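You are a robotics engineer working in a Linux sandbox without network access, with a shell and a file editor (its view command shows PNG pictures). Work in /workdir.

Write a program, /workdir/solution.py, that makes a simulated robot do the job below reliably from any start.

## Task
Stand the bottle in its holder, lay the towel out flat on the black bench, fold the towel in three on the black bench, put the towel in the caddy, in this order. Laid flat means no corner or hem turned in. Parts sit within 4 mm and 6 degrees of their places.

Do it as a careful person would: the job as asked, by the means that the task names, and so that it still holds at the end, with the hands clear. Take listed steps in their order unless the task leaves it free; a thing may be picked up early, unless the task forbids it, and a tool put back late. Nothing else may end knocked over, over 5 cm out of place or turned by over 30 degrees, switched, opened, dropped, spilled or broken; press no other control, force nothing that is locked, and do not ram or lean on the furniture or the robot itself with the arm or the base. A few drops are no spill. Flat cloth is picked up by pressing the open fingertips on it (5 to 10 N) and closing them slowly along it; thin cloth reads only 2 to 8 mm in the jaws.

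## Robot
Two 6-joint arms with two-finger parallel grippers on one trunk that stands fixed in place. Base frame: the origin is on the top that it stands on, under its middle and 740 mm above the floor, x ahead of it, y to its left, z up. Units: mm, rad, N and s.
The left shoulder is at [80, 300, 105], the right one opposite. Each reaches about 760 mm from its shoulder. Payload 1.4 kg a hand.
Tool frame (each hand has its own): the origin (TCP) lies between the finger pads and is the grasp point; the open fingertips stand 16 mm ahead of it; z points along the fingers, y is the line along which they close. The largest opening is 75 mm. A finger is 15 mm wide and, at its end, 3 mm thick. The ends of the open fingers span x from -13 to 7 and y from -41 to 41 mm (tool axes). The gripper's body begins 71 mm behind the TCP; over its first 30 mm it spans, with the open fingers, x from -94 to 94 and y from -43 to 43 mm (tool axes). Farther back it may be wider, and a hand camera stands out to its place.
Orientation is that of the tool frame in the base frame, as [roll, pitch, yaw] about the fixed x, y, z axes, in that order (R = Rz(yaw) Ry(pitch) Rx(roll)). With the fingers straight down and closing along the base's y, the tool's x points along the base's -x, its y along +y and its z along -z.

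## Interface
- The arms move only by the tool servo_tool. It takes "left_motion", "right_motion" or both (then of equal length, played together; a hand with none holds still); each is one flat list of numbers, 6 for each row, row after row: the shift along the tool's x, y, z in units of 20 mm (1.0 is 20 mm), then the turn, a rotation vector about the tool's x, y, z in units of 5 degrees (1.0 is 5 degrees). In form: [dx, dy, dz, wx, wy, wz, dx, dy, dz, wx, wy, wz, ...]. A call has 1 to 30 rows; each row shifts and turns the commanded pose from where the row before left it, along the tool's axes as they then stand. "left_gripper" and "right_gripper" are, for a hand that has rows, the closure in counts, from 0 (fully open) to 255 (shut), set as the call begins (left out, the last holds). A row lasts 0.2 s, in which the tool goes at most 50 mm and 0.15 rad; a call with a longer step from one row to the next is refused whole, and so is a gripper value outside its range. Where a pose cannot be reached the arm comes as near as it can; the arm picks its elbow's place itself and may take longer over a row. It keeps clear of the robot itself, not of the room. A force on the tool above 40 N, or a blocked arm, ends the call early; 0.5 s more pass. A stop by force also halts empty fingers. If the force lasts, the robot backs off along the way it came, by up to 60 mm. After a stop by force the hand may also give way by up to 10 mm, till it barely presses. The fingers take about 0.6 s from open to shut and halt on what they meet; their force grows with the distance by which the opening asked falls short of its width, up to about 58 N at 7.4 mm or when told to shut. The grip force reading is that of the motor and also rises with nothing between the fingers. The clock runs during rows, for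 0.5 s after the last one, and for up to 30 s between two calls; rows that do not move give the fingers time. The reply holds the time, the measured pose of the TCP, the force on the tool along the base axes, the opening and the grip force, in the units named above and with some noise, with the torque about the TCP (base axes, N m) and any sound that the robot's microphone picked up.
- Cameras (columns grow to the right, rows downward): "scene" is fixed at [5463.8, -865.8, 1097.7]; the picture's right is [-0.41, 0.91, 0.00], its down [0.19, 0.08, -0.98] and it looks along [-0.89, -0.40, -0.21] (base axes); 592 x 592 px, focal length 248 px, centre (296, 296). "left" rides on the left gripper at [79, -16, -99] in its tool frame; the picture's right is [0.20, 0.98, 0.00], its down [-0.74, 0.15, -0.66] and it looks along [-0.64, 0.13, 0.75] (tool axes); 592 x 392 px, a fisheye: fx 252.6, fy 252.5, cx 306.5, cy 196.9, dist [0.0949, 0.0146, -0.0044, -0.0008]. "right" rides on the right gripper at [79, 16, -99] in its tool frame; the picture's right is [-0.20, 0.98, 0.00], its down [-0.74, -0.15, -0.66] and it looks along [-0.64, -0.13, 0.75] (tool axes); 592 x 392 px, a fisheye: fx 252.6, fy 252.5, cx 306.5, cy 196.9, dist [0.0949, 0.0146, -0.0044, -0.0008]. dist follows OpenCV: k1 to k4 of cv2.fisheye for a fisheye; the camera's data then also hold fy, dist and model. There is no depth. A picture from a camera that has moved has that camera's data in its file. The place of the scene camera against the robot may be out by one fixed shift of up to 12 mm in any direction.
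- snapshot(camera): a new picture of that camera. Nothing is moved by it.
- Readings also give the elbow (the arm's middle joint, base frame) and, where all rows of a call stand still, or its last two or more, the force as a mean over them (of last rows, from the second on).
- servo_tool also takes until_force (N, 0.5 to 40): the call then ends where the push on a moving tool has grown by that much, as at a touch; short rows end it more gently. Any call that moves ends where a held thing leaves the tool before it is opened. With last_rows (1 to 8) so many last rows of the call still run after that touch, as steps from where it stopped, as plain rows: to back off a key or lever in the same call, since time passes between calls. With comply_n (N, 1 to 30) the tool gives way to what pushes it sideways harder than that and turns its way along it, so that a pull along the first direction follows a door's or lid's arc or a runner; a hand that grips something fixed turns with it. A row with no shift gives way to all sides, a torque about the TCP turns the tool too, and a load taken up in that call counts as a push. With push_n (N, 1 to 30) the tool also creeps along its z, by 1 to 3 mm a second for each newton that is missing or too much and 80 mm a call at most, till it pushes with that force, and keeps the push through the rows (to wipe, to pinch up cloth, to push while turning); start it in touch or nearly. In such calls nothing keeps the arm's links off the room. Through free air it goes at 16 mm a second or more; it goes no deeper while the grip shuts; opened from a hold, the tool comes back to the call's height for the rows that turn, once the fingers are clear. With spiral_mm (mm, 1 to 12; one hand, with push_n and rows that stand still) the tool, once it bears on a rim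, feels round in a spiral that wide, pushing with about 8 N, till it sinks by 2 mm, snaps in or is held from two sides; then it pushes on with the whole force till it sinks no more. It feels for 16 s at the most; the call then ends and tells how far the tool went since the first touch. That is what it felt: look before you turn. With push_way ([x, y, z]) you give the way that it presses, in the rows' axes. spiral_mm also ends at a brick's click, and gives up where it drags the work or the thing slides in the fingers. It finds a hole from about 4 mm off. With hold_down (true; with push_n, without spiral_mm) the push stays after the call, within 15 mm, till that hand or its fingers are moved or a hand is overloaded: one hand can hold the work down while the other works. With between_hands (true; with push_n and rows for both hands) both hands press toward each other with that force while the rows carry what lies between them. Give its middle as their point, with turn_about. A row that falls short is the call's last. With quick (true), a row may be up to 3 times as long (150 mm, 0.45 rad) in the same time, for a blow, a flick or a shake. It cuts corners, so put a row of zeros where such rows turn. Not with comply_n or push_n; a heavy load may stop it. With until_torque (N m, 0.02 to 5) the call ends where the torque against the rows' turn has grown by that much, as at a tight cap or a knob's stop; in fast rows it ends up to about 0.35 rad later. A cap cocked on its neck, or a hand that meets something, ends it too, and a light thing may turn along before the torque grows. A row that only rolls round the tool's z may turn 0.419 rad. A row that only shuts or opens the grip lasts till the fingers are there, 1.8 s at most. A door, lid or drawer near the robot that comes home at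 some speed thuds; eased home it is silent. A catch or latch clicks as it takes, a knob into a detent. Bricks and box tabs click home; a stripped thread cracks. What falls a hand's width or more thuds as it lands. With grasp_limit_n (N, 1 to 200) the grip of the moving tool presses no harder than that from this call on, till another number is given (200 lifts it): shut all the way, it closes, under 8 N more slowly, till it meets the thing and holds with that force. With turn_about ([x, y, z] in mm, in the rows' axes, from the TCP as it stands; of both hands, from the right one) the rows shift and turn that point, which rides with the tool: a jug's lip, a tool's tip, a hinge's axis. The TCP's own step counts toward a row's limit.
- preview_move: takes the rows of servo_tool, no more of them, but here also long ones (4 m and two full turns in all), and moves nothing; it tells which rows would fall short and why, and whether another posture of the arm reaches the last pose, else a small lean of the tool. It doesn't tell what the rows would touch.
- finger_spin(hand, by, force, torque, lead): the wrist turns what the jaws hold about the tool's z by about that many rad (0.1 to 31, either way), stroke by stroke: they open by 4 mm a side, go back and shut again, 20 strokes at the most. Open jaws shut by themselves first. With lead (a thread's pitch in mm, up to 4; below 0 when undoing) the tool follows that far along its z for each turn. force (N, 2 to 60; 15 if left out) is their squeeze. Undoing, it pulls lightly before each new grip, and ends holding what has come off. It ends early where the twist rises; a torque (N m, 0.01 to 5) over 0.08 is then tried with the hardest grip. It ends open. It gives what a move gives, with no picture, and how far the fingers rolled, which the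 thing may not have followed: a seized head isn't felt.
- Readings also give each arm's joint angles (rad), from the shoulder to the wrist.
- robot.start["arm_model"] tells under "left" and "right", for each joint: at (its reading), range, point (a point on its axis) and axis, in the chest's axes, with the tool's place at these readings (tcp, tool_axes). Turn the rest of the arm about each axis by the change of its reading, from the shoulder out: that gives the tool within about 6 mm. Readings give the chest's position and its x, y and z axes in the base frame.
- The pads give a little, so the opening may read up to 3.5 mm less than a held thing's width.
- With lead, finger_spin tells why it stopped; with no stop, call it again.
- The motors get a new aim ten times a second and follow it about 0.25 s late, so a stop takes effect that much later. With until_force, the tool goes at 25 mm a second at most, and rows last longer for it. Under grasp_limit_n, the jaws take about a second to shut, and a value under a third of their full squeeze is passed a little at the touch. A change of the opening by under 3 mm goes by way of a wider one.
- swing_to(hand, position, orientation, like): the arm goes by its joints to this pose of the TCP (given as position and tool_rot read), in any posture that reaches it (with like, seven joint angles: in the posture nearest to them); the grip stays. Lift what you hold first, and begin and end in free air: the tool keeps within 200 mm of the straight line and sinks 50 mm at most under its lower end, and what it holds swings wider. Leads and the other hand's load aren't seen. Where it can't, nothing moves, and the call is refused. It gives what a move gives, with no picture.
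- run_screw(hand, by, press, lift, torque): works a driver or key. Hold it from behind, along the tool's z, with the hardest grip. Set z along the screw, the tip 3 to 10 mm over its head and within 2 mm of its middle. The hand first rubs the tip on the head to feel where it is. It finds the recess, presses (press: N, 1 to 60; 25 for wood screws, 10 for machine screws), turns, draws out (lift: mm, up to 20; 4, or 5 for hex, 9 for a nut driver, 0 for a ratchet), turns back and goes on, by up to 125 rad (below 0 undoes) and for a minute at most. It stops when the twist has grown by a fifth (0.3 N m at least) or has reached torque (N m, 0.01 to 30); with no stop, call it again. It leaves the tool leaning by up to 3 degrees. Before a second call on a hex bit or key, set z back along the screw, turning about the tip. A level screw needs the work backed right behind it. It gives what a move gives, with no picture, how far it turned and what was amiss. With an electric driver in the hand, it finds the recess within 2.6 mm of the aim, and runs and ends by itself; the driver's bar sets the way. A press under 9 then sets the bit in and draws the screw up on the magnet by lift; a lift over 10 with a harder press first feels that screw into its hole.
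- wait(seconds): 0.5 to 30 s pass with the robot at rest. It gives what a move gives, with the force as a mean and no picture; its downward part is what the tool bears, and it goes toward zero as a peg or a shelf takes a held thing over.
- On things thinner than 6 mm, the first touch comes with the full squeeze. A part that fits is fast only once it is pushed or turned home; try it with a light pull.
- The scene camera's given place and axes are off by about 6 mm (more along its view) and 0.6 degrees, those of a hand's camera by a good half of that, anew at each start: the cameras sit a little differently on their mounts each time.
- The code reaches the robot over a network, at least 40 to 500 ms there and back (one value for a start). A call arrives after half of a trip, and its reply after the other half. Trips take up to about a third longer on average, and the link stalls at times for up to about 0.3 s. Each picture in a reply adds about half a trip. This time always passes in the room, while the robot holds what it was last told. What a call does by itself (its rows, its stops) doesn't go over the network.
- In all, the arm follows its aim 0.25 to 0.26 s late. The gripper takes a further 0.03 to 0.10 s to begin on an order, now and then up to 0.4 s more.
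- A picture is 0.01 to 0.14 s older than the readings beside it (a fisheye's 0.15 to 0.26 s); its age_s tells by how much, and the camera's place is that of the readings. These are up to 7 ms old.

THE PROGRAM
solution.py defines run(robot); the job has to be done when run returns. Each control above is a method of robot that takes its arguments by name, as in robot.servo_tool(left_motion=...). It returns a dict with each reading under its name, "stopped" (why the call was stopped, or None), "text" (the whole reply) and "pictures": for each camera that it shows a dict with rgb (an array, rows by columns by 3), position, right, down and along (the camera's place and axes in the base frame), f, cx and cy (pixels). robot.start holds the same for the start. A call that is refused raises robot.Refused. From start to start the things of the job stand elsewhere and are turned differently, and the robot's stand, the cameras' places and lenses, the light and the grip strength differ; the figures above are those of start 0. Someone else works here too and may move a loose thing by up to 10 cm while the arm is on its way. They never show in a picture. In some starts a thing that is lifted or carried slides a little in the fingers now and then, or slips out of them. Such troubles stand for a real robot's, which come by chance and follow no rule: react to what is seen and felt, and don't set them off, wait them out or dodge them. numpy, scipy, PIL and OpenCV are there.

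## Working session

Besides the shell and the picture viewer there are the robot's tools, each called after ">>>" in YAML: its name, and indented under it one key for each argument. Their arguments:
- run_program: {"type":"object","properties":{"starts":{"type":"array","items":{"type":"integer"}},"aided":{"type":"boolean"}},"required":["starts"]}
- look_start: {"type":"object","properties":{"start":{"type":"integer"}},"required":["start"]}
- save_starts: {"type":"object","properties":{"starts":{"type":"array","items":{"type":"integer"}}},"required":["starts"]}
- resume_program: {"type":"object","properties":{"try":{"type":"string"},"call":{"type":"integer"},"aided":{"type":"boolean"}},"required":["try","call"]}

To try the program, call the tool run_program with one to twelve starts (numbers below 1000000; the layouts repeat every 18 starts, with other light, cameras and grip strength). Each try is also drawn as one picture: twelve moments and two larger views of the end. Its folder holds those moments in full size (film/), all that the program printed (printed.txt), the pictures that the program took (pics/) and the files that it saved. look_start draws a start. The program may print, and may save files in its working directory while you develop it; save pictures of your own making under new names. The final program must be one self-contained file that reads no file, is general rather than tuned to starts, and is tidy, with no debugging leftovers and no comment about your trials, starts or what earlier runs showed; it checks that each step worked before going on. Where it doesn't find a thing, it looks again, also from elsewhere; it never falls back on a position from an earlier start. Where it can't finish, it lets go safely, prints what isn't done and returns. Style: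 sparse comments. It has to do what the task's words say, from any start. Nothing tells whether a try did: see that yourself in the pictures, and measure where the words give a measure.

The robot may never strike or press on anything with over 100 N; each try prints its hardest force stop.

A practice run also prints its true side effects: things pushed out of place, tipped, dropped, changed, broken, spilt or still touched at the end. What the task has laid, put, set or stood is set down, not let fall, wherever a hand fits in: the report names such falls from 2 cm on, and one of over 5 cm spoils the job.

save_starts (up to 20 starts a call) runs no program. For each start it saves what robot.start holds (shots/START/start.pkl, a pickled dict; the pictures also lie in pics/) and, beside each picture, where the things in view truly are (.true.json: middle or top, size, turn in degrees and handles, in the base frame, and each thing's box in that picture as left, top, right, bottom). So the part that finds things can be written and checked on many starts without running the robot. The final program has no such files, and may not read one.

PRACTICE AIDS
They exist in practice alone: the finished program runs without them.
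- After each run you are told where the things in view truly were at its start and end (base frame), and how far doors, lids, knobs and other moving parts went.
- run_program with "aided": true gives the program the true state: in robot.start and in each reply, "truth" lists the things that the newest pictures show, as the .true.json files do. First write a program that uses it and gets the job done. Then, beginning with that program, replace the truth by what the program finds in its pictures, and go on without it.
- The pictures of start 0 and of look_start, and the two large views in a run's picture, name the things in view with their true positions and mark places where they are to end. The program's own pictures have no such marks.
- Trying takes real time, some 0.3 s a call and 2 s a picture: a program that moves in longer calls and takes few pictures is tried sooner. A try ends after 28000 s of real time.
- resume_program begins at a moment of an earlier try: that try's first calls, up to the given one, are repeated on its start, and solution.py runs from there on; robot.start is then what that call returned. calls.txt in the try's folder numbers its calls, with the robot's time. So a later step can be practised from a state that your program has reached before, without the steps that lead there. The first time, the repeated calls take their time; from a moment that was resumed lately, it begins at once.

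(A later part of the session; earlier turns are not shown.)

```bash
cd /workdir/dev; cat p4_cloth.py; cat t8.py; cat devlib.py
```

```text
# ---------------------------------------------------------------- handling cloth

def hover(rig, spots, height, width):
    """Bring the fingertips over these (place, tool axes)."""
    rig.swing({hand: rig.arms[hand].solve(eased(rig.arms[hand], (at(p, height), R))) for hand, (p, R) in spots.items()},
              {hand: width for hand in spots}, still=1)


def press(rig, spots, newtons, strokes=None):
    """Set the fingertips on the bench at these (place, tool axes), then draw them along it by the strokes."""
    rig.move({hand: [(at(p, 18), R)] for hand, (p, R) in spots.items()}, 20, still=1)
    aims = {hand: p + np.clip(p - rig.pose(hand)[0][:2], -8, 8) for hand, (p, R) in spots.items()}
    down = rig.plan({hand: [(at(aims[hand], -1), R)] for hand, (_, R) in spots.items()}, 10)
    along = down and rig.plan({hand: [(at(aims[hand] + (strokes[hand] if strokes else 0), -1), R)]
                               for hand, (_, R) in spots.items()}, 7, {hand: down[hand][-1] for hand in spots})
    if not along:
        raise Trouble("a place on the towel is out of reach")
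    rig.play({hand: down[hand] + [rig.arms[hand].pushing(q, -UP * newtons[hand]) for q in down[hand][-1:] * 2 + along[hand]]
              for hand in spots}, still=1)


def lift_off(rig, hands, height=45, width=None):
    """Take the push off without sliding, and rise."""
    poses = {hand: rig.pose(hand) for hand in hands}
    rig.move({hand: [raised(pose, 4), eased(rig.arms[hand], (at(pose[0], height), pose[1]))]
              for hand, pose in poses.items()}, 20)


def see_towel(rig, site):
    """The towel from above, with more views for as long as a part of it is hidden."""
    rig.swing({hand: OVERVIEW for hand in HANDS}, {hand: 0 for hand in HANDS}, still=2)
    site.views = [rig.look(hand) for hand in HANDS]
    towel, more = Towel(site.views), look_round(rig, [OVER_MIDDLE])
    while not towel.whole() and len(site.views) < 8:
        site.views.append(next(more))
        towel = Towel(site.views)
    if towel.area < 0.1:
        raise Trouble("the towel is not to be seen on the bench")
    return towel


def left_of(v):
    return np.array([-v[1], v[0]])


def pinch_axes(arm, place, yaw, lean):
    """Tool axes about this heading for work at a place on the bench, or None."""
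    for swerve in (0, 15, -15, 35, -35):
        for leant in (lean, min(33, lean + 10), max(3, lean - 7)):
            R = facing(yaw + swerve * DEG, leant * DEG)
            joints = [arm.solve((at(place, z), R), margin=0.06) for z in (0, 25)]
            if all(q is not None for q in joints) and norm(place - arm.base) > 160 + leant and arm.mast_gap(joints[0]) > 8:
                return R
    return None


def holding(rig, hand):
    return rig.width(hand) > 0.55


def pinch(rig, spots):
    press(rig, spots, dict.fromkeys(spots, 7))
    rig.grip({hand: 0 for hand in spots}, 8, grasp_limit_n=200)
    note("pinched", [rig.width(hand) for hand in spots])


class Corner:
    """A corner of the towel, and how a hand pinches the hem beside it."""

    def __init__(self, tip, outward, toward):
        self.tip, self.outward = tip, outward
        side = np.sign(left_of(-outward) @ toward)
        self.along, self.inward = (way(heading(-outward) + k * side * 45 * DEG) for k in (1, -1))
        self.yaw = heading(toward) + np.clip(wrapped(heading(self.along) - heading(toward)), -0.3, 0.3)

    def place(self):
        return self.tip + 14 * self.along + 8 * self.inward


def approachable(rig, spots, height, slack):
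    """Whether the hands can come down on these (place, tool axes) from a height."""
    try:
        return rig.clear({hand: [eased(rig.arms[hand], (at(p, height), R)), (at(p, 5), R)]
                          for hand, (p, R) in spots.items()}, slack)
    except Trouble:
        return False


def hem_grips(rig, ends):
    """For two (tip, outward) corners, each hand's Corner and tool axes; or None."""
    ends = sorted(ends, key=lambda end: -end[0][1])
    span = ends[1][0] - ends[0][0]
    if abs(span[1]) < 0.45 * norm(span):
        return None
    corners = {hand: Corner(*end, span * SIDE[hand]) for hand, end in zip(HANDS, ends)}
    least = np.interp(norm(span) - 28, [100, 150, 210, 265], [29, 22, 14, 7])
    for more in ((0, 0), (6, 6), (-6, 12), (12, -6), (12, 12), (20, 20)):
        axes = {hand: pinch_axes(rig.arms[hand], corners[hand].place(), corners[hand].yaw, min(33, least + extra))
                for hand, extra in zip(HANDS, more)}
        if all(R is not None for R in axes.values()):
            if approachable(rig, {hand: (corners[hand].place(), axes[hand]) for hand in HANDS}, 70, 8):
                return corners, axes
    return None


def take_hem(rig, corners, axes):
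    """Pinch a hem at both ends, after a close look at each."""
    hover(rig, {hand: (corners[hand].place(), axes[hand]) for hand in HANDS}, 70, 40)
    for hand, corner in corners.items():
        tip = Towel([rig.look(hand)]).tip_near(corner.tip, corner.outward)
        note("corner", hand, corner.tip, tip)
        if tip is None:
            raise Trouble("the towel's corner is not where it was")
        corner.tip = tip
    pinch(rig, {hand: (corners[hand].place(), axes[hand]) for hand in HANDS})
    if not all(holding(rig, hand) for hand in HANDS):
        raise Trouble("the fingers did not pick up the towel")


def pair(x, half, z, lean=12.0, y=0.0):
    """Both hands' poses on a hem that runs across the bench."""
    return {hand: (np.array([x, y + SIDE[hand] * half, z]), facing(-SIDE[hand] * 90 * DEG, lean * DEG)) for hand in HANDS}


def move_pair(rig, poses, pace=30, still=0):
    rig.move({hand: [eased(rig.arms[hand], pose[hand]) for pose in poses] for hand in HANDS}, pace, still=still)
    if not all(holding(rig, hand) for hand in HANDS):
        raise Trouble("the towel slipped out of the fingers")


def spread(rig, site, grips):
    """Hang the towel taut from one hem and lay it down, trailing toward the robot."""
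    take_hem(rig, *grips)
    tips = np.array([rig.pose(hand)[0] for hand in HANDS])
    x, reached = np.clip(tips[:, 0].mean(), 240, 380), min(norm(tips[0] - tips[1]) / 2, 130)
    move_pair(rig, [{hand: raised(rig.pose(hand), 25) for hand in HANDS},
                    pair(x, reached, 70, np.interp(reached, [60, 110], [32, 18]))], 20)
    for half in [half for half in (103, 118, 133, 148) if half > reached + 5]:
        move_pair(rig, [pair(x, half, 70, 18)], 10, still=2)
        reached = (rig.pose("left")[0][1] - rig.pose("right")[0][1]) / 2
        if reached < half - 8:
            break
    half, near = reached + 4, np.clip(site.front - 320, 150, 185)
    lean, far = np.interp(half, [80, 100, 135], [26, 18, 7]), min(near + 345, site.front + 15)
    move_pair(rig, [pair((x + far) / 2, half, 190, lean + 5), pair(far, half, 315, lean)], still=2)
    path = ((0.85, 0, 262), (0.6, 0, 200), (0.32, 0, 100), (0.1, 4, 22), (0, 7, 8))
    move_pair(rig, [pair(near + (far - near) * t, half - slack, z, lean) for t, slack, z in path], 24, still=1)
    tw(rig, 'laid'); mark(rig, 'laid')
    rig.grip({hand: 36 for hand in HANDS})
    lift_off(rig, HANDS, 60)


def within_reach(rig, hand, place):
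    for centre, room in ((rig.arms[hand].base, 175), (0, 125)):
        place = centre + unit(place - centre) * max(room, norm(place - centre))
    return place


def touch(rig, strokes, newtons):
    """Draw shut fingers over the towel, each hand from one place to another. Tells whether the arms had room for it."""
    starts, ends = {}, {}
    for hand, places in strokes.items():
        arm, places = rig.arms[hand], np.array([within_reach(rig, hand, place) for place in places])
        apart = np.array(strokes.get(other(hand), 3 * places - 2 * arm.base)) - places
        radial = heading(places[0] - arm.base)
        yaw = radial + np.clip(wrapped(heading(apart[0]) - radial), -1, 1)
        lean = np.clip(norm(places - arm.base).min() - 170, 3, np.interp(norm(apart).min(), [130, 270], [28, 10]))
        R = eased(arm, (at(max(places, key=lambda p: norm(p - arm.base)), 18), facing(yaw, lean * DEG)))[1]
        starts[hand], ends[hand] = ((p - R[:2, 0] * min(5, lean / 2), R) for p in places)
    if not (approachable(rig, starts, 50, 6) and approachable(rig, ends, 20, 3)):
        return False
    hover(rig, starts, 50, 0)
    press(rig, starts, newtons, {hand: ends[hand][0] - starts[hand][0] for hand in strokes})
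    note("stroked", {hand: (np.array(strokes[hand]).round().astype(int).tolist(), rig.pose(hand)[0]) for hand in strokes})
    lift_off(rig, strokes)
    return True


def hands_for(place):
    return HANDS if place[1] > 0 else HANDS[::-1]


def wipe_out(rig, sheet, depth, edge, inward):
    """Wipe a raised or turned-over edge outward, along the weave, while the other hand holds the towel."""
    parts = sheet.axes @ inward
    k = int(abs(parts[1]) > 2 * abs(parts[0]))
    into = sheet.axes[k] * np.sign(parts[k])
    line = np.clip(sheet.local(edge), 11 - sheet.half, sheet.half - 11)
    line[k] = -np.sign(parts[k]) * sheet.half[k]
    rim = sheet.point(line)
    start = rim + into * max((edge + inward * (depth - 6) - rim) @ into, 28)
    aside = -sheet.axes[1 - k] * np.sign(line[1 - k])
    for offset in (0, 40, 80):
        for distance in (230, 270):
            held = rim + into * distance + aside * offset
            for hand in hands_for(start - held + 0.5 * start):
                if touch(rig, {hand: [start, rim - into * 16], other(hand): [held, held]}, {hand: 1.5, other(hand): 6}):
                    return
    raise Trouble("an edge of the towel is out of reach")


def nudge(rig, edge, inward):
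    """Push a corner inward, so that a tip beneath it springs out."""
    for hand in hands_for(edge):
        if touch(rig, {hand: [edge + 4 * inward, edge + 36 * inward]}, {hand: 3}):
            return
    raise Trouble("a corner of the towel is out of reach")


def slide(rig, sheet, centre):
    """Slide the towel to lie square at this place."""
    for ahead in (60 * unit(centre - sheet.centre)[0], 0, 60):
        grips = {hand: np.array([ahead, SIDE[hand] * 110]) for hand in HANDS}
        strokes = {hand: [sheet.point(grip), centre + grip + 4 * unit(centre + grip - sheet.point(grip))]
                   for hand, grip in grips.items()}
        if touch(rig, strokes, dict.fromkeys(HANDS, 2)):
            return
    drag(rig, sheet.towel, centre)


def drag(rig, towel, centre):
    """Draw the towel by its leading side toward this place."""
    points = PLANE[shrunk(towel.mask, 22)][::50, :2]
    for ahead in (60, 0, -60):
        start = points[np.argmin(norm(points - towel.centre - unit(centre - towel.centre) * ahead))]
        for hand in hands_for(start):
            if touch(rig, {hand: [start, start + centre - towel.centre]}, {hand: 2}):
                return
    raise Trouble("the towel is out of reach")


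def misplaced(rig, site, sheet):
    room = min(norm(corner - rig.arms[hand].base) for hand, corner in zip(HANDS, sheet.corners))
    return room < 165 or abs(sheet.yaw) > 7 * DEG or abs(sheet.centre[1]) > 45 or sheet.corners[:, 0].max() > min(site.front - 6, 500)


def spread_again(rig, site, sheet):
    """Lay a mostly open towel anew, from its far hem unless only the near one is sound."""
    near, far = (max(sheet.gap(sheet.corners[k])[0] for k in ends) for ends in ((0, 1), (2, 3)))
    for ends in ((0, 1), (2, 3))[::1 if far > 25 and near < 15 else -1]:
        grips = hem_grips(rig, [sheet.tip(k) for k in ends])
        if grips:
            return spread(rig, site, grips)
    raise Trouble("no hem of the towel is within reach")


def open_out(rig, site, towel, home):
    """Lay a crumpled towel out from the best hem, or bring it where the hands have room."""
    hems = towel.hems()[:8]
    for quality, *ends in hems:
        if quality < 0.5 * hems[0][0] and norm(towel.centre - home) > 40:
            break
        grips = hem_grips(rig, [(towel.outline[i], outward) for _, i, outward in ends])
        if grips:
            return spread(rig, site, grips)
    note("drag", towel.centre, home)
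    drag(rig, towel, home)


def lay_flat(rig, site):
    home = np.array([min(site.front - TOWEL / 2 - 16, 315), 0])
    treated = []

    def tries(depth, edge, _):
        return sum(norm(edge - sheet.centre - place) < 45 and depth > 0.75 * before for place, before in treated)

    for _ in range(ROUNDS):
        towel = see_towel(rig, site)
        sheet = Sheet(towel)
        gaps = [gap for gap in sheet.gaps() if gap[0] > (6 if tries(*gap) < 3 else 11)]
        tw(rig, 'look'); mark(rig, 'look')
        try:
            if towel.area < 0.72:
                treated = []
                note("ACT open")
                open_out(rig, site, towel, home)
            elif misplaced(rig, site, sheet):
                note("ACT slide", sheet.centre, round(sheet.yaw / DEG), home)
                slide(rig, sheet, home)
            elif not gaps:
                return sheet
            else:
                depth, edge, inward = gaps[0]
                on_top, failed = towel.shadow(edge, inward, depth) > 0.15, tries(*gaps[0])
                treated.append((edge - sheet.centre, depth))
                if failed >= (3 if depth < 14 else 2 if on_top else 1 if depth < 35 else 0):
                    treated = []
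                    note("ACT again", round(depth))
                    spread_again(rig, site, sheet)
                elif failed == 1 and not on_top:
                    note("ACT nudge", round(depth), edge)
                    nudge(rig, edge, inward)
                else:
                    note("ACT wipe", round(depth), edge)
                    wipe_out(rig, sheet, depth, edge, inward)
        except Trouble as trouble:
            print("towel:", trouble)
            let_go(rig, site)
    raise Trouble("the towel does not lie flat")
ROUNDS=12
def go(rig):
    if rig.stage is None:
        rig.site=Site(rig); mark(rig,'surveyed')
        stand_bottle(rig,rig.site); mark(rig,'bottle')
    site=rig.site
    lay_flat(rig,site)


import pickle, time, os, traceback, gzip
np.set_printoptions(precision=1,suppress=True,linewidth=170)
RIG=[]
def note(*a):
    print(f'#{RIG[0].robot.n()} t={RIG[0].now["clock"]}',*a,file=open('notes.txt','a'))
class Spy:
    def __init__(s,robot,offset=0):
        s._r=robot; s.start=robot.start; s.Refused=robot.Refused; s.log=[('start',{},robot.start)]; s.offset=offset
    def n(s): return len(s.log)-1+s.offset
    def __getattr__(s,name):
        def f(**kw):
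            t=time.time(); r=getattr(s._r,name)(**kw); r['_real']=time.time()-t; r['_sent']=dict(RIG[0].sent) if RIG else None; s.log.append((name,kw,r))
            if r.get('stopped'): note('   [stopped]',r['stopped'])
            for l in r.get('text','').split('\n') if name!='preview_move' else ():
                if 'out of reach' in l: note('   [short]',l)
            return r
        return f
def thing(rig,name,key='centre'):
    for _,_,r in rig.robot.log[::-1]:
        for t in r.get('truth') or []:
            if name in t['name'] and key in t: return t
def show(rig,h,tag=''):
    p,R=rig.pose(h); print(f'#{rig.robot.n()} t={rig.now["clock"]} {tag} {h} tip',p,'z',(R[:,2]*100),'F',rig.force(h),'w',rig.width(h),rig.now[h+'_gripper_force'])
def tw(rig,tag=''):
    t=thing(rig,'towel')
    if t: note(tag,'TOWEL',np.array(t['own_corners']).astype(int).tolist(),'open',t['lies_open'],'top',t['top_z'])
    return t
class _P(pickle.Pickler):
    def persistent_id(s,o):
        if isinstance(o,Spy): return 'SPY'
        if isinstance(o,type) and globals().get(o.__name__) is o: return o.__name__
        if isinstance(o,np.ndarray) and o.shape==GRAIN.shape[:2]: return 'NONE'
def _load(path,spy):
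    class U(pickle.Unpickler):
        def persistent_load(s,k): return spy if k=='SPY' else None if k=='NONE' else globals()[k]
    rig=U(open(path,'rb')).load()
    if 'aim' in rig.__dict__:
        aim=rig.__dict__.pop('aim'); rig.sent={h:aim[h]-(rig.arms[h].error(aim[h])-rig.arms[h].errors[:6]) for h in HANDS}
    for v in (rig.calibration.views if rig.calibration else [])+list(getattr(getattr(rig,'site',None),'views',[])):
        if 'rgb' in v.__dict__: v.raw=v.__dict__.pop('rgb')
    old=not hasattr(rig.arms['left'],'tint')
    for a in rig.arms.values() if old else (): a.tint=np.ones(3,np.float32)
    if rig.calibration:
        rig.calibration.grains=[bench_grain(v) for v in rig.calibration.views]
        if old: balance(rig)
    return rig
def mark(rig,tag=''):
    note('MARK',tag)
    _P(open(f'state_{rig.robot.n()}.pkl','wb'),4).dump(rig)
def run(robot):
    if robot.start.get('clock',0)>0:
        import glob,re
        best=None
        for f in sorted(glob.glob('/workdir/runs/*/notes.txt'))[::-1]:
            for m in re.finditer(r'#(\d+) t=([\d.]+) MARK (\w*)',open(f).read()):
                if abs(float(m[2])-robot.start["clock"])<4 and best is None:
                    spy=Spy(robot,int(m[1])); rig=_load(os.path.dirname(f)+f'/state_{m[1]}.pkl',spy)
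                    if 'left_position' not in robot.start or all(abs(np.array(rig.now[h+'_joint angles'])-robot.start[h+'_joint angles']).max()<0.01 for h in HANDS): best=f,m[1],m[3]
        if best is None: print("NO STATE",robot.start["clock"],list(robot.start),robot.start.get("left_joint angles")); return
        if 'left_position' in robot.start: rig.now=robot.start
        rig.stage=best[2]; print('from',best[0].split('/')[3],*best[1:],file=open('notes.txt','a'))
    else: spy=Spy(robot); rig=Rig(spy); rig.stage=None
    RIG.append(rig)
    try: go(rig)
    except Trouble as t: print('TROUBLE',t); note(traceback.format_exc())
    except Exception: print(traceback.format_exc()[-600:])
    finally:
        pickle.dump(spy.log,open('log.pkl','wb')); mark(rig,'end')
        note('real time in calls',round(sum(r.get('_real',0) for _,_,r in spy.log)))
```

```bash
cd /workdir/dev; cat p2_towel.py; cat p3_bottle.py
```

```text
# ---------------------------------------------------------------- seeing the towel

TOWEL = 297.0
PLANE = grid(-80, 680, -480, 480, 1.0, 1.5)


def cells(points):
    return tuple(np.clip(np.round(points[..., :2] - PLANE[0, 0, :2]).astype(int), 0, np.array(PLANE.shape[:2]) - 1).T)


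class Towel:
    """The towel's outline on the bench, anticlockwise in steps of 1 mm; each part from its sharpest view."""

    def __init__(self, views):
        total, weights = 0, 0
        for view in views:
            smooth = blur(view.rgb, 0.6)
            red = redness(smooth) * view.lens
            shade = np.log(smooth[..., 0] + 5)
            shade -= np.median(shade[red > 0.36]) if np.any(red > 0.36) else 0
            trusted = np.clip(cv2.distanceTransform(np.pad(view.free, 1).astype(np.uint8), cv2.DIST_L2, 3)[1:-1, 1:-1] / 12, 0, 1)
            layers = view.sample(np.dstack([red, shade, trusted]), PLANE)
            weight = (layers[..., 2] + 1e-4) * (400 * view.eye[2] / np.sum((PLANE - view.eye) ** 2, 2)) ** 6
            total, weights = total + layers * weight[..., None], weights + weight
        red, shade, trusted = np.moveaxis(total / weights[..., None], 2, 0)
        self.views, self.shade, self.seen, self.mask = views, shade, trusted > 0.05, red > 0.36
        contours = cv2.findContours(self.mask.astype(np.uint8), cv2.RETR_EXTERNAL, cv2.CHAIN_APPROX_NONE)[0]
        contour = max(contours, key=cv2.contourArea, default=None)
        self.area = 0 if contour is None else cv2.contourArea(contour) / TOWEL ** 2
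        self.found = self.area > 0.03
        if self.found:
            self.mask = cv2.drawContours(np.zeros(self.mask.shape, np.uint8), [contour], 0, 1, -1) > 0
            self.centre = PLANE[self.mask][:, :2].mean(0)
            points = gaussian_filter1d(PLANE[contour[:, 0, 1], contour[:, 0, 0], :2], 2, 0, mode="wrap")
            run = np.r_[0, np.cumsum(norm(np.diff(points, axis=0)))]
            self.outline = np.stack([np.interp(np.arange(0, run[-1]), run, c) for c in points.T], 1)
            self.inside = shrunk(self.mask, 5)
            self.creases = np.hypot(*np.gradient(blur(shade, 1.5))) * self.inside
            self.hidden = ~self.seen[cells(self.outline)]

    def whole(self):
        return self.found and self.area > 0.1 and not self.hidden.any()

    def corners(self):
        """Jutting points as (quality, index, outward direction), best first."""
        def arms(step):
            return [unit(np.roll(self.outline, k, 0) - self.outline) for k in (step, -step)]

        doubt = 0
        for step, ideal, leeway in ((10, 105, 25), (22, 95, 22), (40, 92, 35)):
            back, on = arms(step)
            angle = np.arctan2(on[:, 0] * back[:, 1] - on[:, 1] * back[:, 0], np.sum(on * back, 1)) % (2 * np.pi)
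            doubt = doubt + ((angle / DEG - ideal) / leeway) ** 2
        outward = -unit(sum(arms(22)))
        rough = (blur(self.creases, 25) / (blur(self.inside, 25) + 1e-3))[cells(self.outline - outward * 18)]
        sharp = np.where(self.hidden, 0, 1 / (1 + doubt))
        peaks = np.flatnonzero((sharp == maximum_filter1d(sharp, 41, mode="wrap")) & (sharp > 0.06))
        quality = np.sqrt(sharp) / (1 + (rough / 0.008) ** 2)
        return sorted([(quality[i], i, outward[i]) for i in peaks], key=lambda corner: -corner[0])

    def hems(self):
        """Pairs of corners that may be the ends of one hem, as (quality, corner, next corner), best first."""
        corners, pairs = self.corners(), []
        smoother = self.centre - np.average(PLANE[self.mask][:, :2], 0, self.creases[self.mask] + 1e-3)
        smoother /= max(norm(smoother), 12)
        for a in corners:
            for b in corners:
                length = (b[1] - a[1]) % len(self.outline)
                span = self.outline[b[1]] - self.outline[a[1]]
                if norm(span) > 80 and length < 1.25 * TOWEL and length < len(self.outline) / 2:
                    square = (0.5 - 0.5 * min(unit(span) @ a[2] + 0.4, 1)) * (0.5 + 0.5 * max(unit(span) @ b[2] - 0.4, -1))
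                    facing_out = unit(span)[::-1] * [1, -1] @ smoother
                    pairs.append((np.sqrt(a[0] * b[0]) * min(1, square / 0.3) * np.exp(1.2 * facing_out), a, b))
        return sorted(pairs, key=lambda pair: -pair[0])

    def shadow(self, edge, inward, depth):
        """How dark a line runs where the end of a flap on top would lie."""
        steps = np.arange(3, 1.3 * depth + 16)[:, None, None] * inward + np.arange(-4, 5)[:, None] * inward[::-1] * [1, -1]
        profile = self.shade[cells(edge + steps)].mean(0)
        return np.max(np.minimum(np.maximum.accumulate(profile), np.maximum.accumulate(profile[::-1])[::-1]) - profile)

    def tip_near(self, place, outward, within=35):
        """The outline's farthest point this way round a place, or None if it is no corner."""
        near = np.flatnonzero(norm(self.outline - place) < within) if self.found else []
        if len(near):
            reach = self.outline[near] @ outward
            top = near[reach > reach.max() - 1.5]
            tip = self.outline[top].mean(0)
            if norm(tip - place) < within - 6 and not self.hidden[top].all():
                return tip
        return None


class Sheet:
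    """The rectangle, a little skewed if need be, that the towel would fill if it lay flat."""

    def __init__(self, towel, size=(TOWEL, TOWEL)):
        self.towel, self.half, points = towel, np.array(size) / 2, towel.outline[::3]

        def score(poses, blunt):
            (x, y), yaw, skew = np.moveaxis(points - poses[:, None, :2], 2, 0), poses[:, 2:3], poses[:, 3:]
            out = np.maximum(abs(x * np.cos(yaw) + y * np.sin(yaw)) - self.half[0],
                             abs(y * np.cos(yaw + skew) - x * np.sin(yaw + skew)) - self.half[1])
            return np.mean(1 / (1 + (out / (2.5 * blunt)) ** 2) - np.maximum(0, out - 2) / 5 - 8 * skew ** 2, 1)

        steps = np.roll(points, 5, 0) - points
        yaw = np.angle(np.sum((steps @ [1, 1j]) ** 4)) / 4
        pose = best_fit(score, np.r_[towel.centre, yaw, 0], [12, 12, 0.05, 0.03], count=180)[0]
        self.centre, self.yaw, self.skew = pose[:2], pose[2], pose[3]
        self.axes = np.array([way(self.yaw + self.skew), way(self.yaw + np.pi / 2)])
        self.corners = self.point(np.array([[-1, 1], [-1, -1], [1, -1], [1, 1]]) * self.half)

    def point(self, local):
        return self.centre + np.asarray(local) @ self.axes

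    def local(self, point):
        return (point - self.centre) @ np.linalg.inv(self.axes)

    def gap(self, point):
        """How far the cloth falls short of a point, the outline's nearest point, and the way to it."""
        distance = norm(self.towel.outline - point)
        edge = self.towel.outline[distance < distance.min() * 1.03 + 0.5].mean(0)
        blunt = 3 if norm(self.corners - point).min() < 1 else 0
        return 0 if self.towel.mask[cells(point)] else distance.min() - blunt, edge, unit(edge - point)

    def gaps(self):
        """The gaps all round, worst first."""
        rim = np.vstack([np.linspace(a, b, 5)[:-1] for a, b in zip(self.corners, np.roll(self.corners, -1, 0))])
        return sorted(map(self.gap, rim), key=lambda gap: -gap[0])

    def tip(self, k):
        """The towel's corner nearest to the rectangle's, and its outward direction."""
        outward = unit(self.corners[k] - self.centre)
        reach = self.towel.outline @ outward
        return self.towel.outline[reach > reach.max() - 1.5].mean(0), outward


# ---------------------------------------------------------------- the work place

class Site:
    """What is known of the bench: its front edge, the holder, and which hand serves the caddy."""

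    def __init__(self, rig):
        self.views = survey(rig)
        self.front = bench_front(self.views)
        self.holder = find_holder(self.views)
        if self.holder is None:
            self.find_holder(rig)
        self.main, self.helper = HANDS if self.holder[1] > 0 else HANDS[::-1]

    def find_holder(self, rig):
        for view in look_round(rig, (OVER_SIDE, OVER_MIDDLE)):
            holder = holder_in(view)
            if holder is not None:
                self.holder = holder[:2]
                return view
        raise Trouble("the holder is not to be seen")


def other(hand):
    return HANDS[1 - HANDS.index(hand)]


def look_from(rig, hand, posture):
    if rig.pose(other(hand))[0][1] * SIDE[hand] > -330 or min(rig.pose(h)[0][2] for h in HANDS) < 200:
        rig.swing({other(hand): ASIDE, hand: PARKED})
    rig.swing({hand: posture}, {hand: 0}, still=2)
    return rig.look(hand)


def look_round(rig, postures, hands=HANDS):
    """Views from these postures, then from others near them."""
    for shift in (0, 0.4, -0.4):
        for posture in postures:
            for hand in hands:
                yield look_from(rig, hand, posture + [shift, 0, 0, 0, 0, 0])
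    rig.swing({hand: ASIDE for hand in HANDS})


def backed(pose, distance):
    return pose[0] - pose[1][:, 2] * distance, pose[1]


def raised(pose, height):
    return pose[0] + UP * height, pose[1]


def eased(arm, pose):
    """The pose, leant away from the arm's base as far as the wrist needs."""
    hinge = np.cross(unit(at(pose[0][:2] - arm.base, 0)), UP)
    for lean in range(0, 80, 3):
        leant = pose[0], turn(hinge * lean * DEG) @ pose[1]
        if arm.solve(leant, margin=0.08) is not None:
            return leant
    raise Trouble("a place is out of reach")


def circling(arm, a, b):
    """Poses from a to b that keep to an arc round the arm's base."""
    ra, rb = a[0][:2] - arm.base, b[0][:2] - arm.base
    sweep = heading(rb) - heading(ra)
    back = turn(-UP * sweep)
    level = at(arm.base, 0) + back @ (b[0] - at(arm.base, 0)), back @ b[1]
    poses = []
    for t in np.linspace(0, 1, int(abs(sweep) / 0.25) + 2)[1:]:
        (point, R), on = between(a, level, t), turn(UP * sweep * t)
        poses.append((at(arm.base, 0) + on @ (point - at(arm.base, 0)), on @ R))
    return poses


# ---------------------------------------------------------------- the bottle

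GRIP_HEIGHT, CARRY_HEIGHT = 65.0, 74.0


def bottle_grip(foot, yaw, lean):
    R = facing(yaw, lean)
    return foot + UP * GRIP_HEIGHT + R @ TIP, R


def choose_grip(rig, hand, foot, room):
    """A (yaw, lean) from which this hand can take the standing bottle, or None."""
    arm, options = rig.arms[hand], []
    for lean in (30, 20):
        for swerve in range(-75, 76, 15):
            grip = heading(foot[:2] - arm.base) + swerve * DEG, lean * DEG
            pose = bottle_grip(foot, *grip)
            route = [backed(pose, 100), raised(pose, CARRY_HEIGHT), pose]
            joints = [arm.solve(p) for p in route]
            if all(q is not None for q in joints):
                gap = min(map(arm.mast_gap, joints))
                if gap > room:
                    options.append((abs(swerve) + 3 * abs(lean - 30) + 3 * max(0, 50 - gap), grip, route))
    for slack in (16, 6):
        for _, grip, route in sorted(options, key=lambda option: option[0])[:14]:
            if rig.clear({hand: route}, slack):
                return grip
    return None


class Held:
    """The bottle in a hand; foot and axis are in the tool's axes, from the fingertips."""

    def __init__(self, rig, hand, foot, axis):
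        self.rig, self.hand = rig, hand
        tip, R = rig.pose(hand)
        self.foot, self.axis = R.T @ (foot - tip), R.T @ axis

    def check(self):
        """Measure how the bottle sits in the fingers now."""
        if not 34 < self.rig.width(self.hand) < 46:
            raise Trouble("the bottle is not in the fingers")
        view = self.rig.look(self.hand)
        tip, R = self.rig.pose(self.hand)
        axis, side = R @ self.axis, R[:, 1]
        ahead, still = np.cross(side, axis), np.zeros(3)
        for doubt in (1, 2.5):
            bottle = Bottle(view, tip + R @ self.foot, axis,
                            [np.r_[ahead * 4 * doubt, still], np.r_[axis * 5 * doubt, still], np.r_[side * 2, still],
                             np.r_[-ahead * 6.5, ahead * 0.1] * doubt, np.r_[-side * 1.3, side * 0.02]])
            if bottle.strength > 0.42:
                self.foot, self.axis = R.T @ (bottle.foot - tip), R.T @ bottle.axis
                return view
        raise Trouble("the bottle is not seen in the fingers")

    def where(self):
        tip, R = self.rig.pose(self.hand)
        return tip + R @ self.foot

    def pose(self, foot, yaw=None):
        """The hand's pose that has the bottle upright with its foot there."""
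        R = self.rig.pose(self.hand)[1]
        R = turn(np.cross(R @ self.axis, UP) / np.sinc(np.arccos(min(1, R[2] @ self.axis)) / np.pi)) @ R
        if yaw is not None:
            R = turn(UP * wrapped(yaw + np.pi / 2 - heading(R[:, 1]))) @ R
        return foot - R @ self.foot, R

    def carry(self, place):
        rig, hand, arm = self.rig, self.hand, self.rig.arms[self.hand]
        rig.anchor([hand])
        lifted = eased(arm, self.pose(at(self.where(), CARRY_HEIGHT)))
        over = eased(arm, self.pose(at(place, CARRY_HEIGHT), heading(place - arm.base)))
        rig.move({hand: [lifted]}, 20)
        rig.settle({hand: lifted}, 8)
        rig.move({hand: circling(arm, lifted, over)}, still=1)
        return self.check()

    def lower(self, place, heights):
        for height in heights:
            self.rig.move({self.hand: [self.pose(at(place, height))]}, 10, still=1, exact=True)

    def release(self):
        rig, hand = self.rig, self.hand
        rig.grip({hand: 66})
        away = backed(rig.pose(hand), 100)
        rig.move({hand: [backed(rig.pose(hand), 30), eased(rig.arms[hand], away)]}, 20, still=1)
        rig.grip({hand: OPENING}, 2)
        return rig.look(hand)


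def take_bottle(rig, hand, foot, grip):
    """Close in on the bottle, looking at it on the way. Gives None if it has gone elsewhere."""
    rig.swing({hand: rig.arms[hand].solve(backed(bottle_grip(foot, *grip), 100))}, {hand: OPENING}, still=2)
    for distance, allowed in ((45, 15), (20, 8)):
        bottle = standing_bottle(rig.look(hand), foot[2], foot)
        if bottle is None or norm(bottle.foot[:2] - foot[:2]) > allowed:
            rig.move({hand: [backed(bottle_grip(foot, *grip), 100)]})
            return None, bottle
        foot = at(bottle.foot, foot[2])
        rig.move({hand: [backed(bottle_grip(foot, *grip), distance)]}, 20, still=1, exact=distance < 45)
    pose = bottle_grip(foot, *grip)
    rig.move({hand: [pose]}, 10, still=1, exact=True)
    rig.settle({hand: pose}, 3)
    rig.grip({hand: 0}, 6, grasp_limit_n=35)
    held = Held(rig, hand, foot, UP)
    held.check()
    return held, bottle


def free_spot(rig, site, near, hands):
    """A bare place on the bench that these hands reach."""
    spots = grid(140, site.front - 70, -340, 341, 10.0).reshape(-1, 3)[:, :2]
    reach = np.array([norm(spots - rig.arms[hand].base) for hand in hands])
    cloth = towel_points(site.views)
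    gap = norm(spots[:, None] - cloth[::max(1, len(cloth) // 500)]).min(1) if len(cloth) else np.full(len(spots), 99.0)
    fine = (reach.min(0) > 250) & (reach.max(0) < 530) & (norm(spots) > 230) & (gap > 45)
    if not fine.any():
        raise Trouble("there is no free place on the bench")
    cost = norm(spots - near[:2]) + 0.5 * reach.max(0) + 8 * np.maximum(0, 90 - gap)
    return spots[fine][np.argmin(cost[fine])]


def set_down(held, place):
    held.carry(place)
    held.lower(place, (25, 8, -1))
    for _ in range(2):
        if held.where()[2] > 2:
            held.lower(place, [-2])
    return standing_bottle(held.release(), 0, place)


def insert(rig, site, held):
    for _ in range(4):
        holder = holder_in(held.carry(site.holder))
        if holder is None:
            raise Trouble("the holder is not where it was")
        moved, site.holder = norm(holder[:2] - site.holder), holder[:2]
        if moved > 15:
            continue
        rim = holder[2]
        held.lower(holder, (rim + 16, rim + 6))
        rig.settle({held.hand: held.pose(at(holder, rim + 4))}, 2)
        held.lower(holder, (rim - 14, rim - RIM + FLOOR - 2))
        if held.where()[2] < rim - 20:
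            held.lower(holder, [rim - RIM + FLOOR - 2])
            held.check()
        if held.where()[2] < rim - RIM + FLOOR + 5:
            return standing_bottle(held.release(), FLOOR, holder)
    raise Trouble("the bottle does not go into the holder")


def locate_bottle(rig, site):
    site.views = []
    for view in look_round(rig, (OVER_MIDDLE, OVER_SIDE), (site.main, site.helper)):
        site.views.append(view)
        holder, bottle = holder_in(view), standing_bottle(view)
        if holder is not None:
            site.holder = holder[:2]
        if bottle is not None:
            return bottle.foot[:2]
    raise Trouble("the bottle is not to be seen")


def stand_bottle(rig, site):
    place = find_bottle(site.views)
    for _ in range(10):
        held = None
        try:
            if place is None:
                place = locate_bottle(rig, site)
            if norm(place - site.holder) < 8:
                return
            foot = at(place, 0)
            for hand, room in ((site.main, 35), (site.helper, 5), (site.main, 5)):
                rig.swing({hand: PARKED if rig.pose(hand)[0][2] > 200 else rig.aim(hand), other(hand): ASIDE})
                grip = choose_grip(rig, hand, foot, room)
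                if grip:
                    break
            else:
                raise Trouble("the bottle is out of reach")
            note("grip", hand, np.array(grip) / DEG, foot)
            held, seen = take_bottle(rig, hand, foot, grip)
            if held and hand == site.main:
                seen = insert(rig, site, held)
            elif held:
                seen = set_down(held, free_spot(rig, site, place, HANDS))
            place = None if seen is None else seen.foot[:2]
            note("seen", place, site.holder)
        except Trouble as trouble:
            print("bottle:", trouble)
            place = None
            let_go(rig, site, held)
    raise Trouble("the bottle is not in its holder")


def let_go(rig, site, held=None):
    """Put down what the hands hold and lift them clear."""
    if held and 34 < rig.width(held.hand) < 46:
        try:
            set_down(held, free_spot(rig, site, held.where(), [held.hand]))
        except Trouble as trouble:
            print("letting go:", trouble)
    rig.grip({hand: OPENING for hand in HANDS})
    for _ in range(2):
        for hand in sorted(HANDS, key=lambda hand: -SIDE[hand] * rig.pose(hand)[0][1]):
            try:
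                withdraw(rig, hand)
            except Trouble as trouble:
                print("letting go:", trouble)


def withdraw(rig, hand):
    pose = rig.pose(hand)
    if pose[0][2] < 130:
        point = backed(pose, 40)[0]
        rig.move({hand: [eased(rig.arms[hand], (at(point, z), pose[1])) for z in (point[2], 140)]}, 20)
    rig.swing({hand: ASIDE})
```

```bash
cd /workdir/dev; cat p2_sight.py; cat off.py seq.py acts.sh nt.sh mk.sh; ls /workdir/runs | tail -20
```

```text
# ---------------------------------------------------------------- finding the hard things

BOTTLE_RADIUS, CAP_HEIGHT = 21.0, 99.0
RIM, FLOOR, HOLDER_INNER, HOLDER_OUTER = 42.0, 4.0, 23.0, 27.0
CADDY_HALF, HOLDER_PLACE, DIVIDER, BAY = np.array([173.5, 108.5]), np.array([40.0, 80.0]), 48.0, -30.0


def channels(rgb):
    return np.moveaxis(np.asarray(rgb, np.float32), -1, 0)


def blueness(rgb):
    r, g, b = channels(rgb)
    return (b - r) / (b + 25)


def orangeness(rgb):
    r, g, b = channels(rgb)
    return np.minimum(r - b, 2.6 * np.minimum(g - b, r - g)) / (r + 20)


def redness(rgb):
    r, g, b = channels(rgb)
    return (r - np.maximum(g, b) - 0.5 * abs(g - b)) / (r + 15)


def blobs(mask, least):
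    """The (column, row) pixels of each connected patch."""
    count, labels, stats, _ = cv2.connectedComponentsWithStats(mask.astype(np.uint8))
    return [np.argwhere(labels == k)[:, ::-1] for k in range(1, count) if stats[k, cv2.CC_STAT_AREA] >= least]


def solid_angle(view, pixels):
    ray = view.local_ray(pixels)
    return norm(np.cross(view.local_ray(pixels + [1, 0]) - ray, view.local_ray(pixels + [0, 1]) - ray)).sum()


def on_bench(point):
    return -200 < point[0] < 700 and abs(point[1]) < 850


def best_fit(score, start, spread, rounds=12, count=300):
    """Random search that narrows down, from coarse to fine edges. Gives the values and their score."""
    rng = np.random.default_rng(0)
    mean, scatter = np.array(start, float), np.diag(np.square(spread) + 1e-9)
    for blunt in np.geomspace(3, 0.8, rounds):
        tries = mean + rng.standard_normal((count, len(mean))) @ np.linalg.cholesky(scatter).T
        top = tries[np.argsort(score(tries, blunt))[-count // 12:]]
        mean, scatter = top.mean(0), 0.7 * np.cov(top.T) + 0.3 * scatter
    return mean, score(mean[None], 1.5)[0]


class Bottle:
    """The bottle's foot and axis, fitted to its edges in one picture."""

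    # Edge points as (height, radius, angle from the side facing the camera, the way into the blue).
    RINGS = np.array([(z, r, a * DEG, into) for z, r, into in ((62.5, 21, 1), (69.3, 21, -1), (92, 11.3, 1), (0.7, 19, 0))
                      for a in range(-48, 49, 12)])
    FLANKS = np.array([(z, r, side, into) for side in (-1, 1) for r, into, heights in
                       ((21, 0, range(6, 50, 5)), (11.3, 1, range(94, 105, 2))) for z in heights])

    def __init__(self, view, foot, axis, freedom):
        """freedom: rows of (shift of the foot, change of the axis) along which the guess may be out."""
        self.view, self.guess, self.freedom = view, np.r_[foot, axis], np.array(freedom, float)
        smooth = blur(view.rgb, 0.7)
        self.image = np.dstack([np.log(smooth + 8), np.clip(blueness(smooth), 0.1, 0.5) / 0.4])
        values, self.strength = best_fit(self.score, np.zeros(len(freedom)), np.ones(len(freedom)))
        pose = self.guess + values @ self.freedom
        self.foot, self.axis = pose[:3], unit(pose[3:])

    def edges(self, poses, blunt):
        foot, axis = poses[:, None, :3], unit(poses[:, None, 3:])
        side = np.cross(axis, self.view.eye - foot)
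        front, graze = np.cross(unit(side), axis), np.arccos(np.minimum(self.FLANKS[:, 1] / norm(side), 1))
        spec = np.vstack([self.RINGS, self.FLANKS])
        angle = np.hstack([np.tile(self.RINGS[:, 2], (len(poses), 1)), self.FLANKS[:, 2] * graze])[..., None]
        out = front * np.cos(angle) + unit(side) * np.sin(angle)
        points = foot + axis * spec[:, :1] + out * spec[:, 1:2]
        ring = (np.arange(len(spec)) < len(self.RINGS))[:, None]
        inward = np.where(ring, axis * np.where(spec[:, 3:] < 0, -1, 1), -out) * blunt
        return points + inward, points - inward, spec[:, 3] != 0

    def score(self, values, blunt):
        inside, outside, blue = self.edges(self.guess + values @ self.freedom, blunt)
        step = self.view.sample(self.image, inside) - self.view.sample(self.image, outside)
        fits = np.where(blue, step[..., 3], 0.7 * np.tanh(norm(step[..., :3]) * 1.5))
        return fits.mean(1) - 0.002 * np.sum(values ** 2, 1)


def caps(view):
    """Rays to blue patches that could be the bottle's cap, with their distance judged by size."""
    mask = (blueness(blur(view.rgb, 0.7)) > 0.4) & view.lens
    found = []
    for pixels in blobs(grown(shrunk(mask, 1), 1), 25):
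        spread = np.linalg.eigvalsh(np.cov(pixels.T))
        if spread[1] < 4 * spread[0] and len(pixels) > 0.85 * 4 * np.pi * np.sqrt(spread.prod()):
            found.append((unit(view.ray(pixels).mean(0)), np.sqrt(420 / solid_angle(view, pixels))))
    return found


def cap_at(view, ray, distance, height):
    """The point of the ray that suits both the cap's size and its height, or None."""
    gains = np.array([ray[2] / 4, 8 / distance])
    aims = np.array([(height - view.eye[2]) / 4, 8])
    reach = gains @ aims / (gains @ gains)
    cap = view.eye + ray * reach
    return cap if on_bench(cap) and norm(gains * reach - aims) < 3 else None


def standing_bottle(view, floor=0.0, expected=None):
    places = [cap_at(view, ray, distance, floor + CAP_HEIGHT) for ray, distance in caps(view)] + [expected]
    found = [Bottle(view, at(p, floor), UP, np.eye(6)[:3] * [[5], [5], [1]]) for p in places if p is not None]
    least = 0.19 if expected is None else 0.33
    return max((b for b in found if b.strength > least), key=lambda b: b.strength, default=None)


def consensus(sightings, within):
    """The weighted middle of the largest cluster of (place, weight), or None."""
    if not sightings:
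        return None
    places, weights = (np.array(column) for column in zip(*sightings))
    close = norm(places[:, None] - places) < within
    best = close[np.argmax(close.sum(1) + weights / weights.sum())]
    return np.average(places[best], 0, weights[best])


def trust(view, point):
    sight = point - view.eye
    return (sight[2] / (sight @ sight)) ** 2


def holder_in(view):
    """The middle of the holder's rim in one picture, or None."""
    smooth = blur(view.rgb, 0.6)
    orange = np.clip((orangeness(smooth) - 0.15) / 0.45, 0, 1)
    angles = np.arange(0, 360, 8) * DEG
    out = np.stack([np.cos(angles), np.sin(angles), 0 * angles], -1)

    def score(centres, blunt):
        beyond = unit(centres[0, :2] - view.eye[:2]) @ out[:, :2].T
        ways = np.vstack([out[beyond > -0.3], -out[beyond < -0.2]])
        edge = centres[:, None] + np.vstack([out[beyond > -0.3] * HOLDER_OUTER, out[beyond < -0.2] * HOLDER_INNER])
        step = view.sample(orange, edge - ways * blunt) - view.sample(orange, edge + ways * blunt)
        return step.mean(1) - 0.002 * (centres[:, 2] - RIM) ** 2

    found = [(None, 0.25)]
    for pixels in blobs(grown((orange > 0.7) & view.lens, 1), 40):
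        points = view.ground(pixels, RIM)[:, :2]
        ahead = unit(points.mean(0) - view.eye[:2])
        across = np.array([-ahead[1], ahead[0]])
        middle = ahead * (np.max(points @ ahead) - HOLDER_OUTER) + across * np.mean(points @ across)
        if on_bench(middle) and 40 < np.ptp(points @ across) < 75:
            found.append(best_fit(score, at(middle, RIM), [5, 5, 1.5]))
    return max(found, key=lambda fit: fit[1])[0]


def find_bottle(views):
    bottles = [bottle for bottle in map(standing_bottle, views) if bottle]
    return consensus([(b.foot[:2], trust(b.view, b.foot)) for b in bottles], 20)


def find_holder(views):
    rims = [(holder_in(view), view) for view in views]
    return consensus([(rim[:2], trust(view, rim)) for rim, view in rims if rim is not None], 15)


def towel_points(views):
    plane = grid(-60, 640, -420, 421, 4.0, 8.0)
    seen = sum(view.sample(view.free, plane) for view in views)
    red = sum(view.sample(view.free & (redness(view.rgb) > 0.33), plane) for view in views)
    return plane[red > 0.5 * seen + 0.1][:, :2]


class Caddy:
    """The caddy's pose, from the bright top edges of its walls."""

    def __init__(self, views, holder):
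        plane = grid(holder[0] - 330, holder[0] + 330, holder[1] - 330, holder[1] + 330, 1.0, RIM - 2)
        ridges, weights = np.zeros(plane.shape[:2]), np.zeros(plane.shape[:2])
        for view in views:
            level = np.log(view.sample(view.rgb.mean(2), plane) + 10)
            seen = shrunk(view.sample(view.free, plane) > 0.99, 5)
            ridges += np.clip(blur(level, 1.5) - blur(level, 5), -0.1, 0.1) * seen
            weights += seen
        ridges = (ridges / np.maximum(weights, 1)).astype(np.float32)
        t = np.linspace(-1, 1, 60)[:, None]
        walls = np.vstack([t * [CADDY_HALF[0], 0] + [0, y] for y in (-CADDY_HALF[1], DIVIDER, CADDY_HALF[1])]
                          + [t * [0, CADDY_HALF[1]] + [x, 0] for x in (-CADDY_HALF[0], CADDY_HALF[0])])

        def best(yaws, shifts):
            fits = []
            for yaw in yaws:
                R = turn(UP * yaw)[:2, :2]
                cells = (walls - HOLDER_PLACE) @ R.T + shifts[:, None] + 330
                scores = cv2.remap(ridges, cells[..., ::-1].astype(np.float32), None, cv2.INTER_LINEAR).mean(1)
                fits.append((scores.max(), yaw, holder + shifts[scores.argmax()] - R @ HOLDER_PLACE))
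            return max(fits, key=lambda fit: fit[0])

        yaw = best(np.arange(0, 360, 1.5) * DEG, grid(-9, 10, -9, 10, 3)[..., :2].reshape(-1, 2))[1]
        self.strength, self.yaw, self.centre = best(yaw + np.arange(-2, 2.1, 0.25) * DEG,
                                                    grid(-10, 11, -10, 11, 1)[..., :2].reshape(-1, 2))
        self.holder = holder
        self.bay = self.centre + BAY * way(self.yaw + np.pi / 2)


def bench_front(views):
    """How far ahead the black bench reaches."""
    strip = grid(250, 760, -220, 220, 2.0)
    off, seen = np.zeros(len(strip)), np.zeros(len(strip))
    for view in views:
        colours = view.sample(view.rgb, strip)
        shown = (view.sample(view.free, strip) > 0.99) & (redness(colours) < 0.25)
        if shown[:60].sum() > 500:
            level = np.median(colours[:60][shown[:60]].mean(1))
            off += np.sum(shown & (colours.mean(2) > 1.45 * level), 1)
            seen += shown.sum(1)
    beyond = np.convolve(off > 0.6 * seen, np.ones(7), "same") >= 4
    return strip[np.argmax(beyond) if beyond.any() else -1, 0, 0]
import pickle,sys,glob,os,json
from PIL import Image
exec(open('/workdir/dev/p1_core.py').read())
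for _f in sorted(glob.glob('/workdir/dev/p[2-9]_*.py')): exec(open(_f).read())
exec(open('/workdir/dev/devlib.py').read())
def rdir(run): return glob.glob(f'/workdir/runs/{run}')[0]
def load(run,call=None):
    d=rdir(run); call=call or max(int(f.split('_')[-1][:-4]) for f in glob.glob(d+'/state_*.pkl'))
    return _load(f'{d}/state_{call}.pkl',None)
def log(run): return pickle.load(open(rdir(run)+'/log.pkl','rb'))
def views(run,rig=None):
    rig=rig or load(run); L=log(run); out=[]; now=L[0][2]
    for i,(n,k,r) in enumerate(L):
        if n=='snapshot':
            h=k['camera']
            if h in HANDS and h+'_joint angles' in now:
                v=View(r['pictures'][h],h,rig.arms[h],np.array(now[h+'_joint angles'])[JOINTS],now[h+'_gripper_width']); v.truth=r.get('truth'); v.i=i; v.width=now[h+'_gripper_width']; out.append(v)
        elif 'left_position' in r: now=r
    return out
def save(im,name='m'): Image.fromarray(np.clip(im,0,255).astype(np.uint8)).save(f'/workdir/pics/{name}.png')
def tile(ims,cols):
    h=max(i.shape[0] for i in ims);w=max(i.shape[1] for i in ims)
    W=np.zeros((((len(ims)+cols-1)//cols)*h,cols*w,3))
    for k,i in enumerate(ims):
        if i.ndim==2: i=np.dstack([i]*3)
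        W[(k//cols)*h:(k//cols)*h+i.shape[0],(k%cols)*w:(k%cols)*w+i.shape[1]]=i
    return W
def topdown(v,x0=60,x1=480,y0=-230,y1=230,step=0.5,z=1.0,truth=True):
    G=grid(x0,x1,y0,y1,step,z); im=np.ascontiguousarray(v.sample(v.rgb,G)[::-1,::-1]).clip(0,255).astype(np.uint8)
    px=lambda p:(int((y1-step-p[1])/step),int((x1-step-p[0])/step))
    for t in (getattr(v,'truth',None) or []) if truth else []:
        for c in t.get('own_corners',[]): cv2.circle(im,px(c),3,(0,255,0),1)
    return im
def fused(V,x0=60,x1=500,y0=-220,y1=220,step=0.8,gain=1.25):
    G=grid(x0,x1,y0,y1,step,1.5); t=0;W=0
    for v in V:
        w=(v.sample(shrunk(v.free,3),G)+1e-4)*(400*v.eye[2]/np.sum((G-v.eye)**2,2))**6; t=t+v.sample(v.rgb,G)*w[...,None]; W=W+w
    im=np.ascontiguousarray((gain*t/W[...,None])[::-1,::-1]).clip(0,255).astype(np.uint8)
    return im,(lambda p:(int((y1-step-p[1])/step),int((x1-step-p[0])/step)))
def overviews(run):
    V=views(run); return [(a,b) for a,b in zip(V,V[1:]) if b.i==a.i+1 and a.hand=='left' and b.hand=='right' and abs(a.read-OVERVIEW).max()<0.1 and abs(b.read-OVERVIEW).max()<0.1]
def label(im,t): cv2.putText(im,str(t),(4,14),0,0.5,(255,255,255)); return im
def runs(r): return sorted((os.path.basename(d) for d in glob.glob(f'/workdir/runs/{r}_start*')),key=lambda s:int(s.split('start')[1]))
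# seq.py step cols RUN_startN ... : every look with the action that followed
from off import *
import re
ims=[]
for run in sys.argv[3:]:
    run,_,rng=run.partition(':'); txt=open(rdir(run)+'/notes.txt').read(); off=int(re.match(r'from \S+ (\d+)',txt)[1]) if txt.startswith('from') else 0
    acts={int(m[1]):m[2] for m in re.finditer(r'#(\d+) t=\S+ ACT (.*)',txt)}
    O=overviews(run); O=[o for o in O if o[1].i+off>=min(acts)]
    for o in eval(f'O[{rng or ":"}]'):
        T=Towel(o); im,px=fused(o,90,490,-200,200,float(sys.argv[1]))
        if T.area>0.7 and 'fold' not in acts.get(o[1].i+off,''):
            S=Sheet(T); cv2.polylines(im,[np.array([px(c) for c in S.corners])],True,(0,200,0),1); done=[]
            for d,e,w in S.gaps():
                if d>4 and all(norm(e-q)>70 for q in done): done.append(e); cv2.putText(im,f'{d:.0f}',px(e+unit(S.centre-e)*35),0,0.45,(255,255,0))
        ims.append(label(im,f"{run.split('start')[1]} #{o[1].i+off} "+' '.join(acts.get(o[1].i+off,'').split()[:2])))
save(tile(ims,int(sys.argv[2])))
for d in $(ls -d /workdir/runs/$1_start* | sort -t t -k3 -n); do echo "${d##*start}: $(grep -E 'ACT|look TOWEL|DONE' $d/notes.txt | sed -E 's/.*TOWEL.*open 0?\.?([0-9.]+) top.*/(\1)/; s/.*ACT ([a-z]+) ?([0-9]*).*/\1\2/; s/.*DONE/DONE/' | tr '\n' ' ')"; done
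# nt.sh RUN "starts" pattern
for s in $2; do echo "== $s"; grep -E "$3" /workdir/runs/$1_start$s/notes.txt | sed 's/array//g; s/np.float64//g; s/  */ /g' | cut -c1-${4:-200}; done
cd /workdir/dev; cat p[1-9]_*.py devlib.py "$@" > ../solution.py; python3 -m py_compile ../solution.py; date
040_start9
041_start9
042_start0
042_start1
042_start10
042_start13
042_start15
042_start16
042_start2
042_start3
042_start4
042_start8
043_start0
043_start13
043_start16
043_start2
043_start3
043_start5
043_start7
043_start8
```

```bash
cd /workdir/dev; cat /workdir/runs/043_start8/printed.txt | head -20; sed 's/array//g; s/np.float64//g; s/  */ /g' /workdir/runs/043_start8/notes.txt | cut -c1-220 | head -50; python3 seq.py 1.3 6 043_start0 043_start16
```

```text
towel: the towel slipped out of the fingers
TROUBLE the towel is not to be seen on the bench
#23 t=45.7 MARK surveyed
#29 t=57.0 grip right [72.1 30. ] [ 24.8 -136.2 0. ]
#47 t=87.2 seen [ 233.2 -109.1] [315.6 707.8]
#49 t=91.0 grip left [-67. 30.] [ 233.2 -109.1 0. ]
#74 t=131.7 seen [314.9 701. ] [314.6 702.5]
#74 t=131.7 MARK bottle
#77 t=136.4 look TOWEL [[244, 12, 9], [291, 69, 1], [102, 110, 1], [118, -50, 1]] open 0.35 top 44.0
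#77 t=136.4 MARK look
#77 t=136.4 ACT open
#83 t=146.5 corner left [ 96. 115.1] [104.8 112.7]
#84 t=146.5 corner right [116.7 -52.5] [116.9 -49.7]
#87 t=154.0 pinched [9.0, 1.2]
#115 t=231.2 Traceback (most recent call last):
 File "solution.py", line 1550, in run
 try: go(rig)
 ~~^^^^^
 File "solution.py", line 1562, in go
 lay_flat(rig,site)
 ~~~~~~~~^^^^^^^^^^
 File "solution.py", line 1453, in lay_flat
 towel = see_towel(rig, site)
 File "solution.py", line 1223, in see_towel
 raise Trouble("the towel is not to be seen on the bench")
<run_path>.Trouble: the towel is not to be seen on the bench

#115 t=231.2 MARK end
#115 t=231.2 real time in calls 395
```

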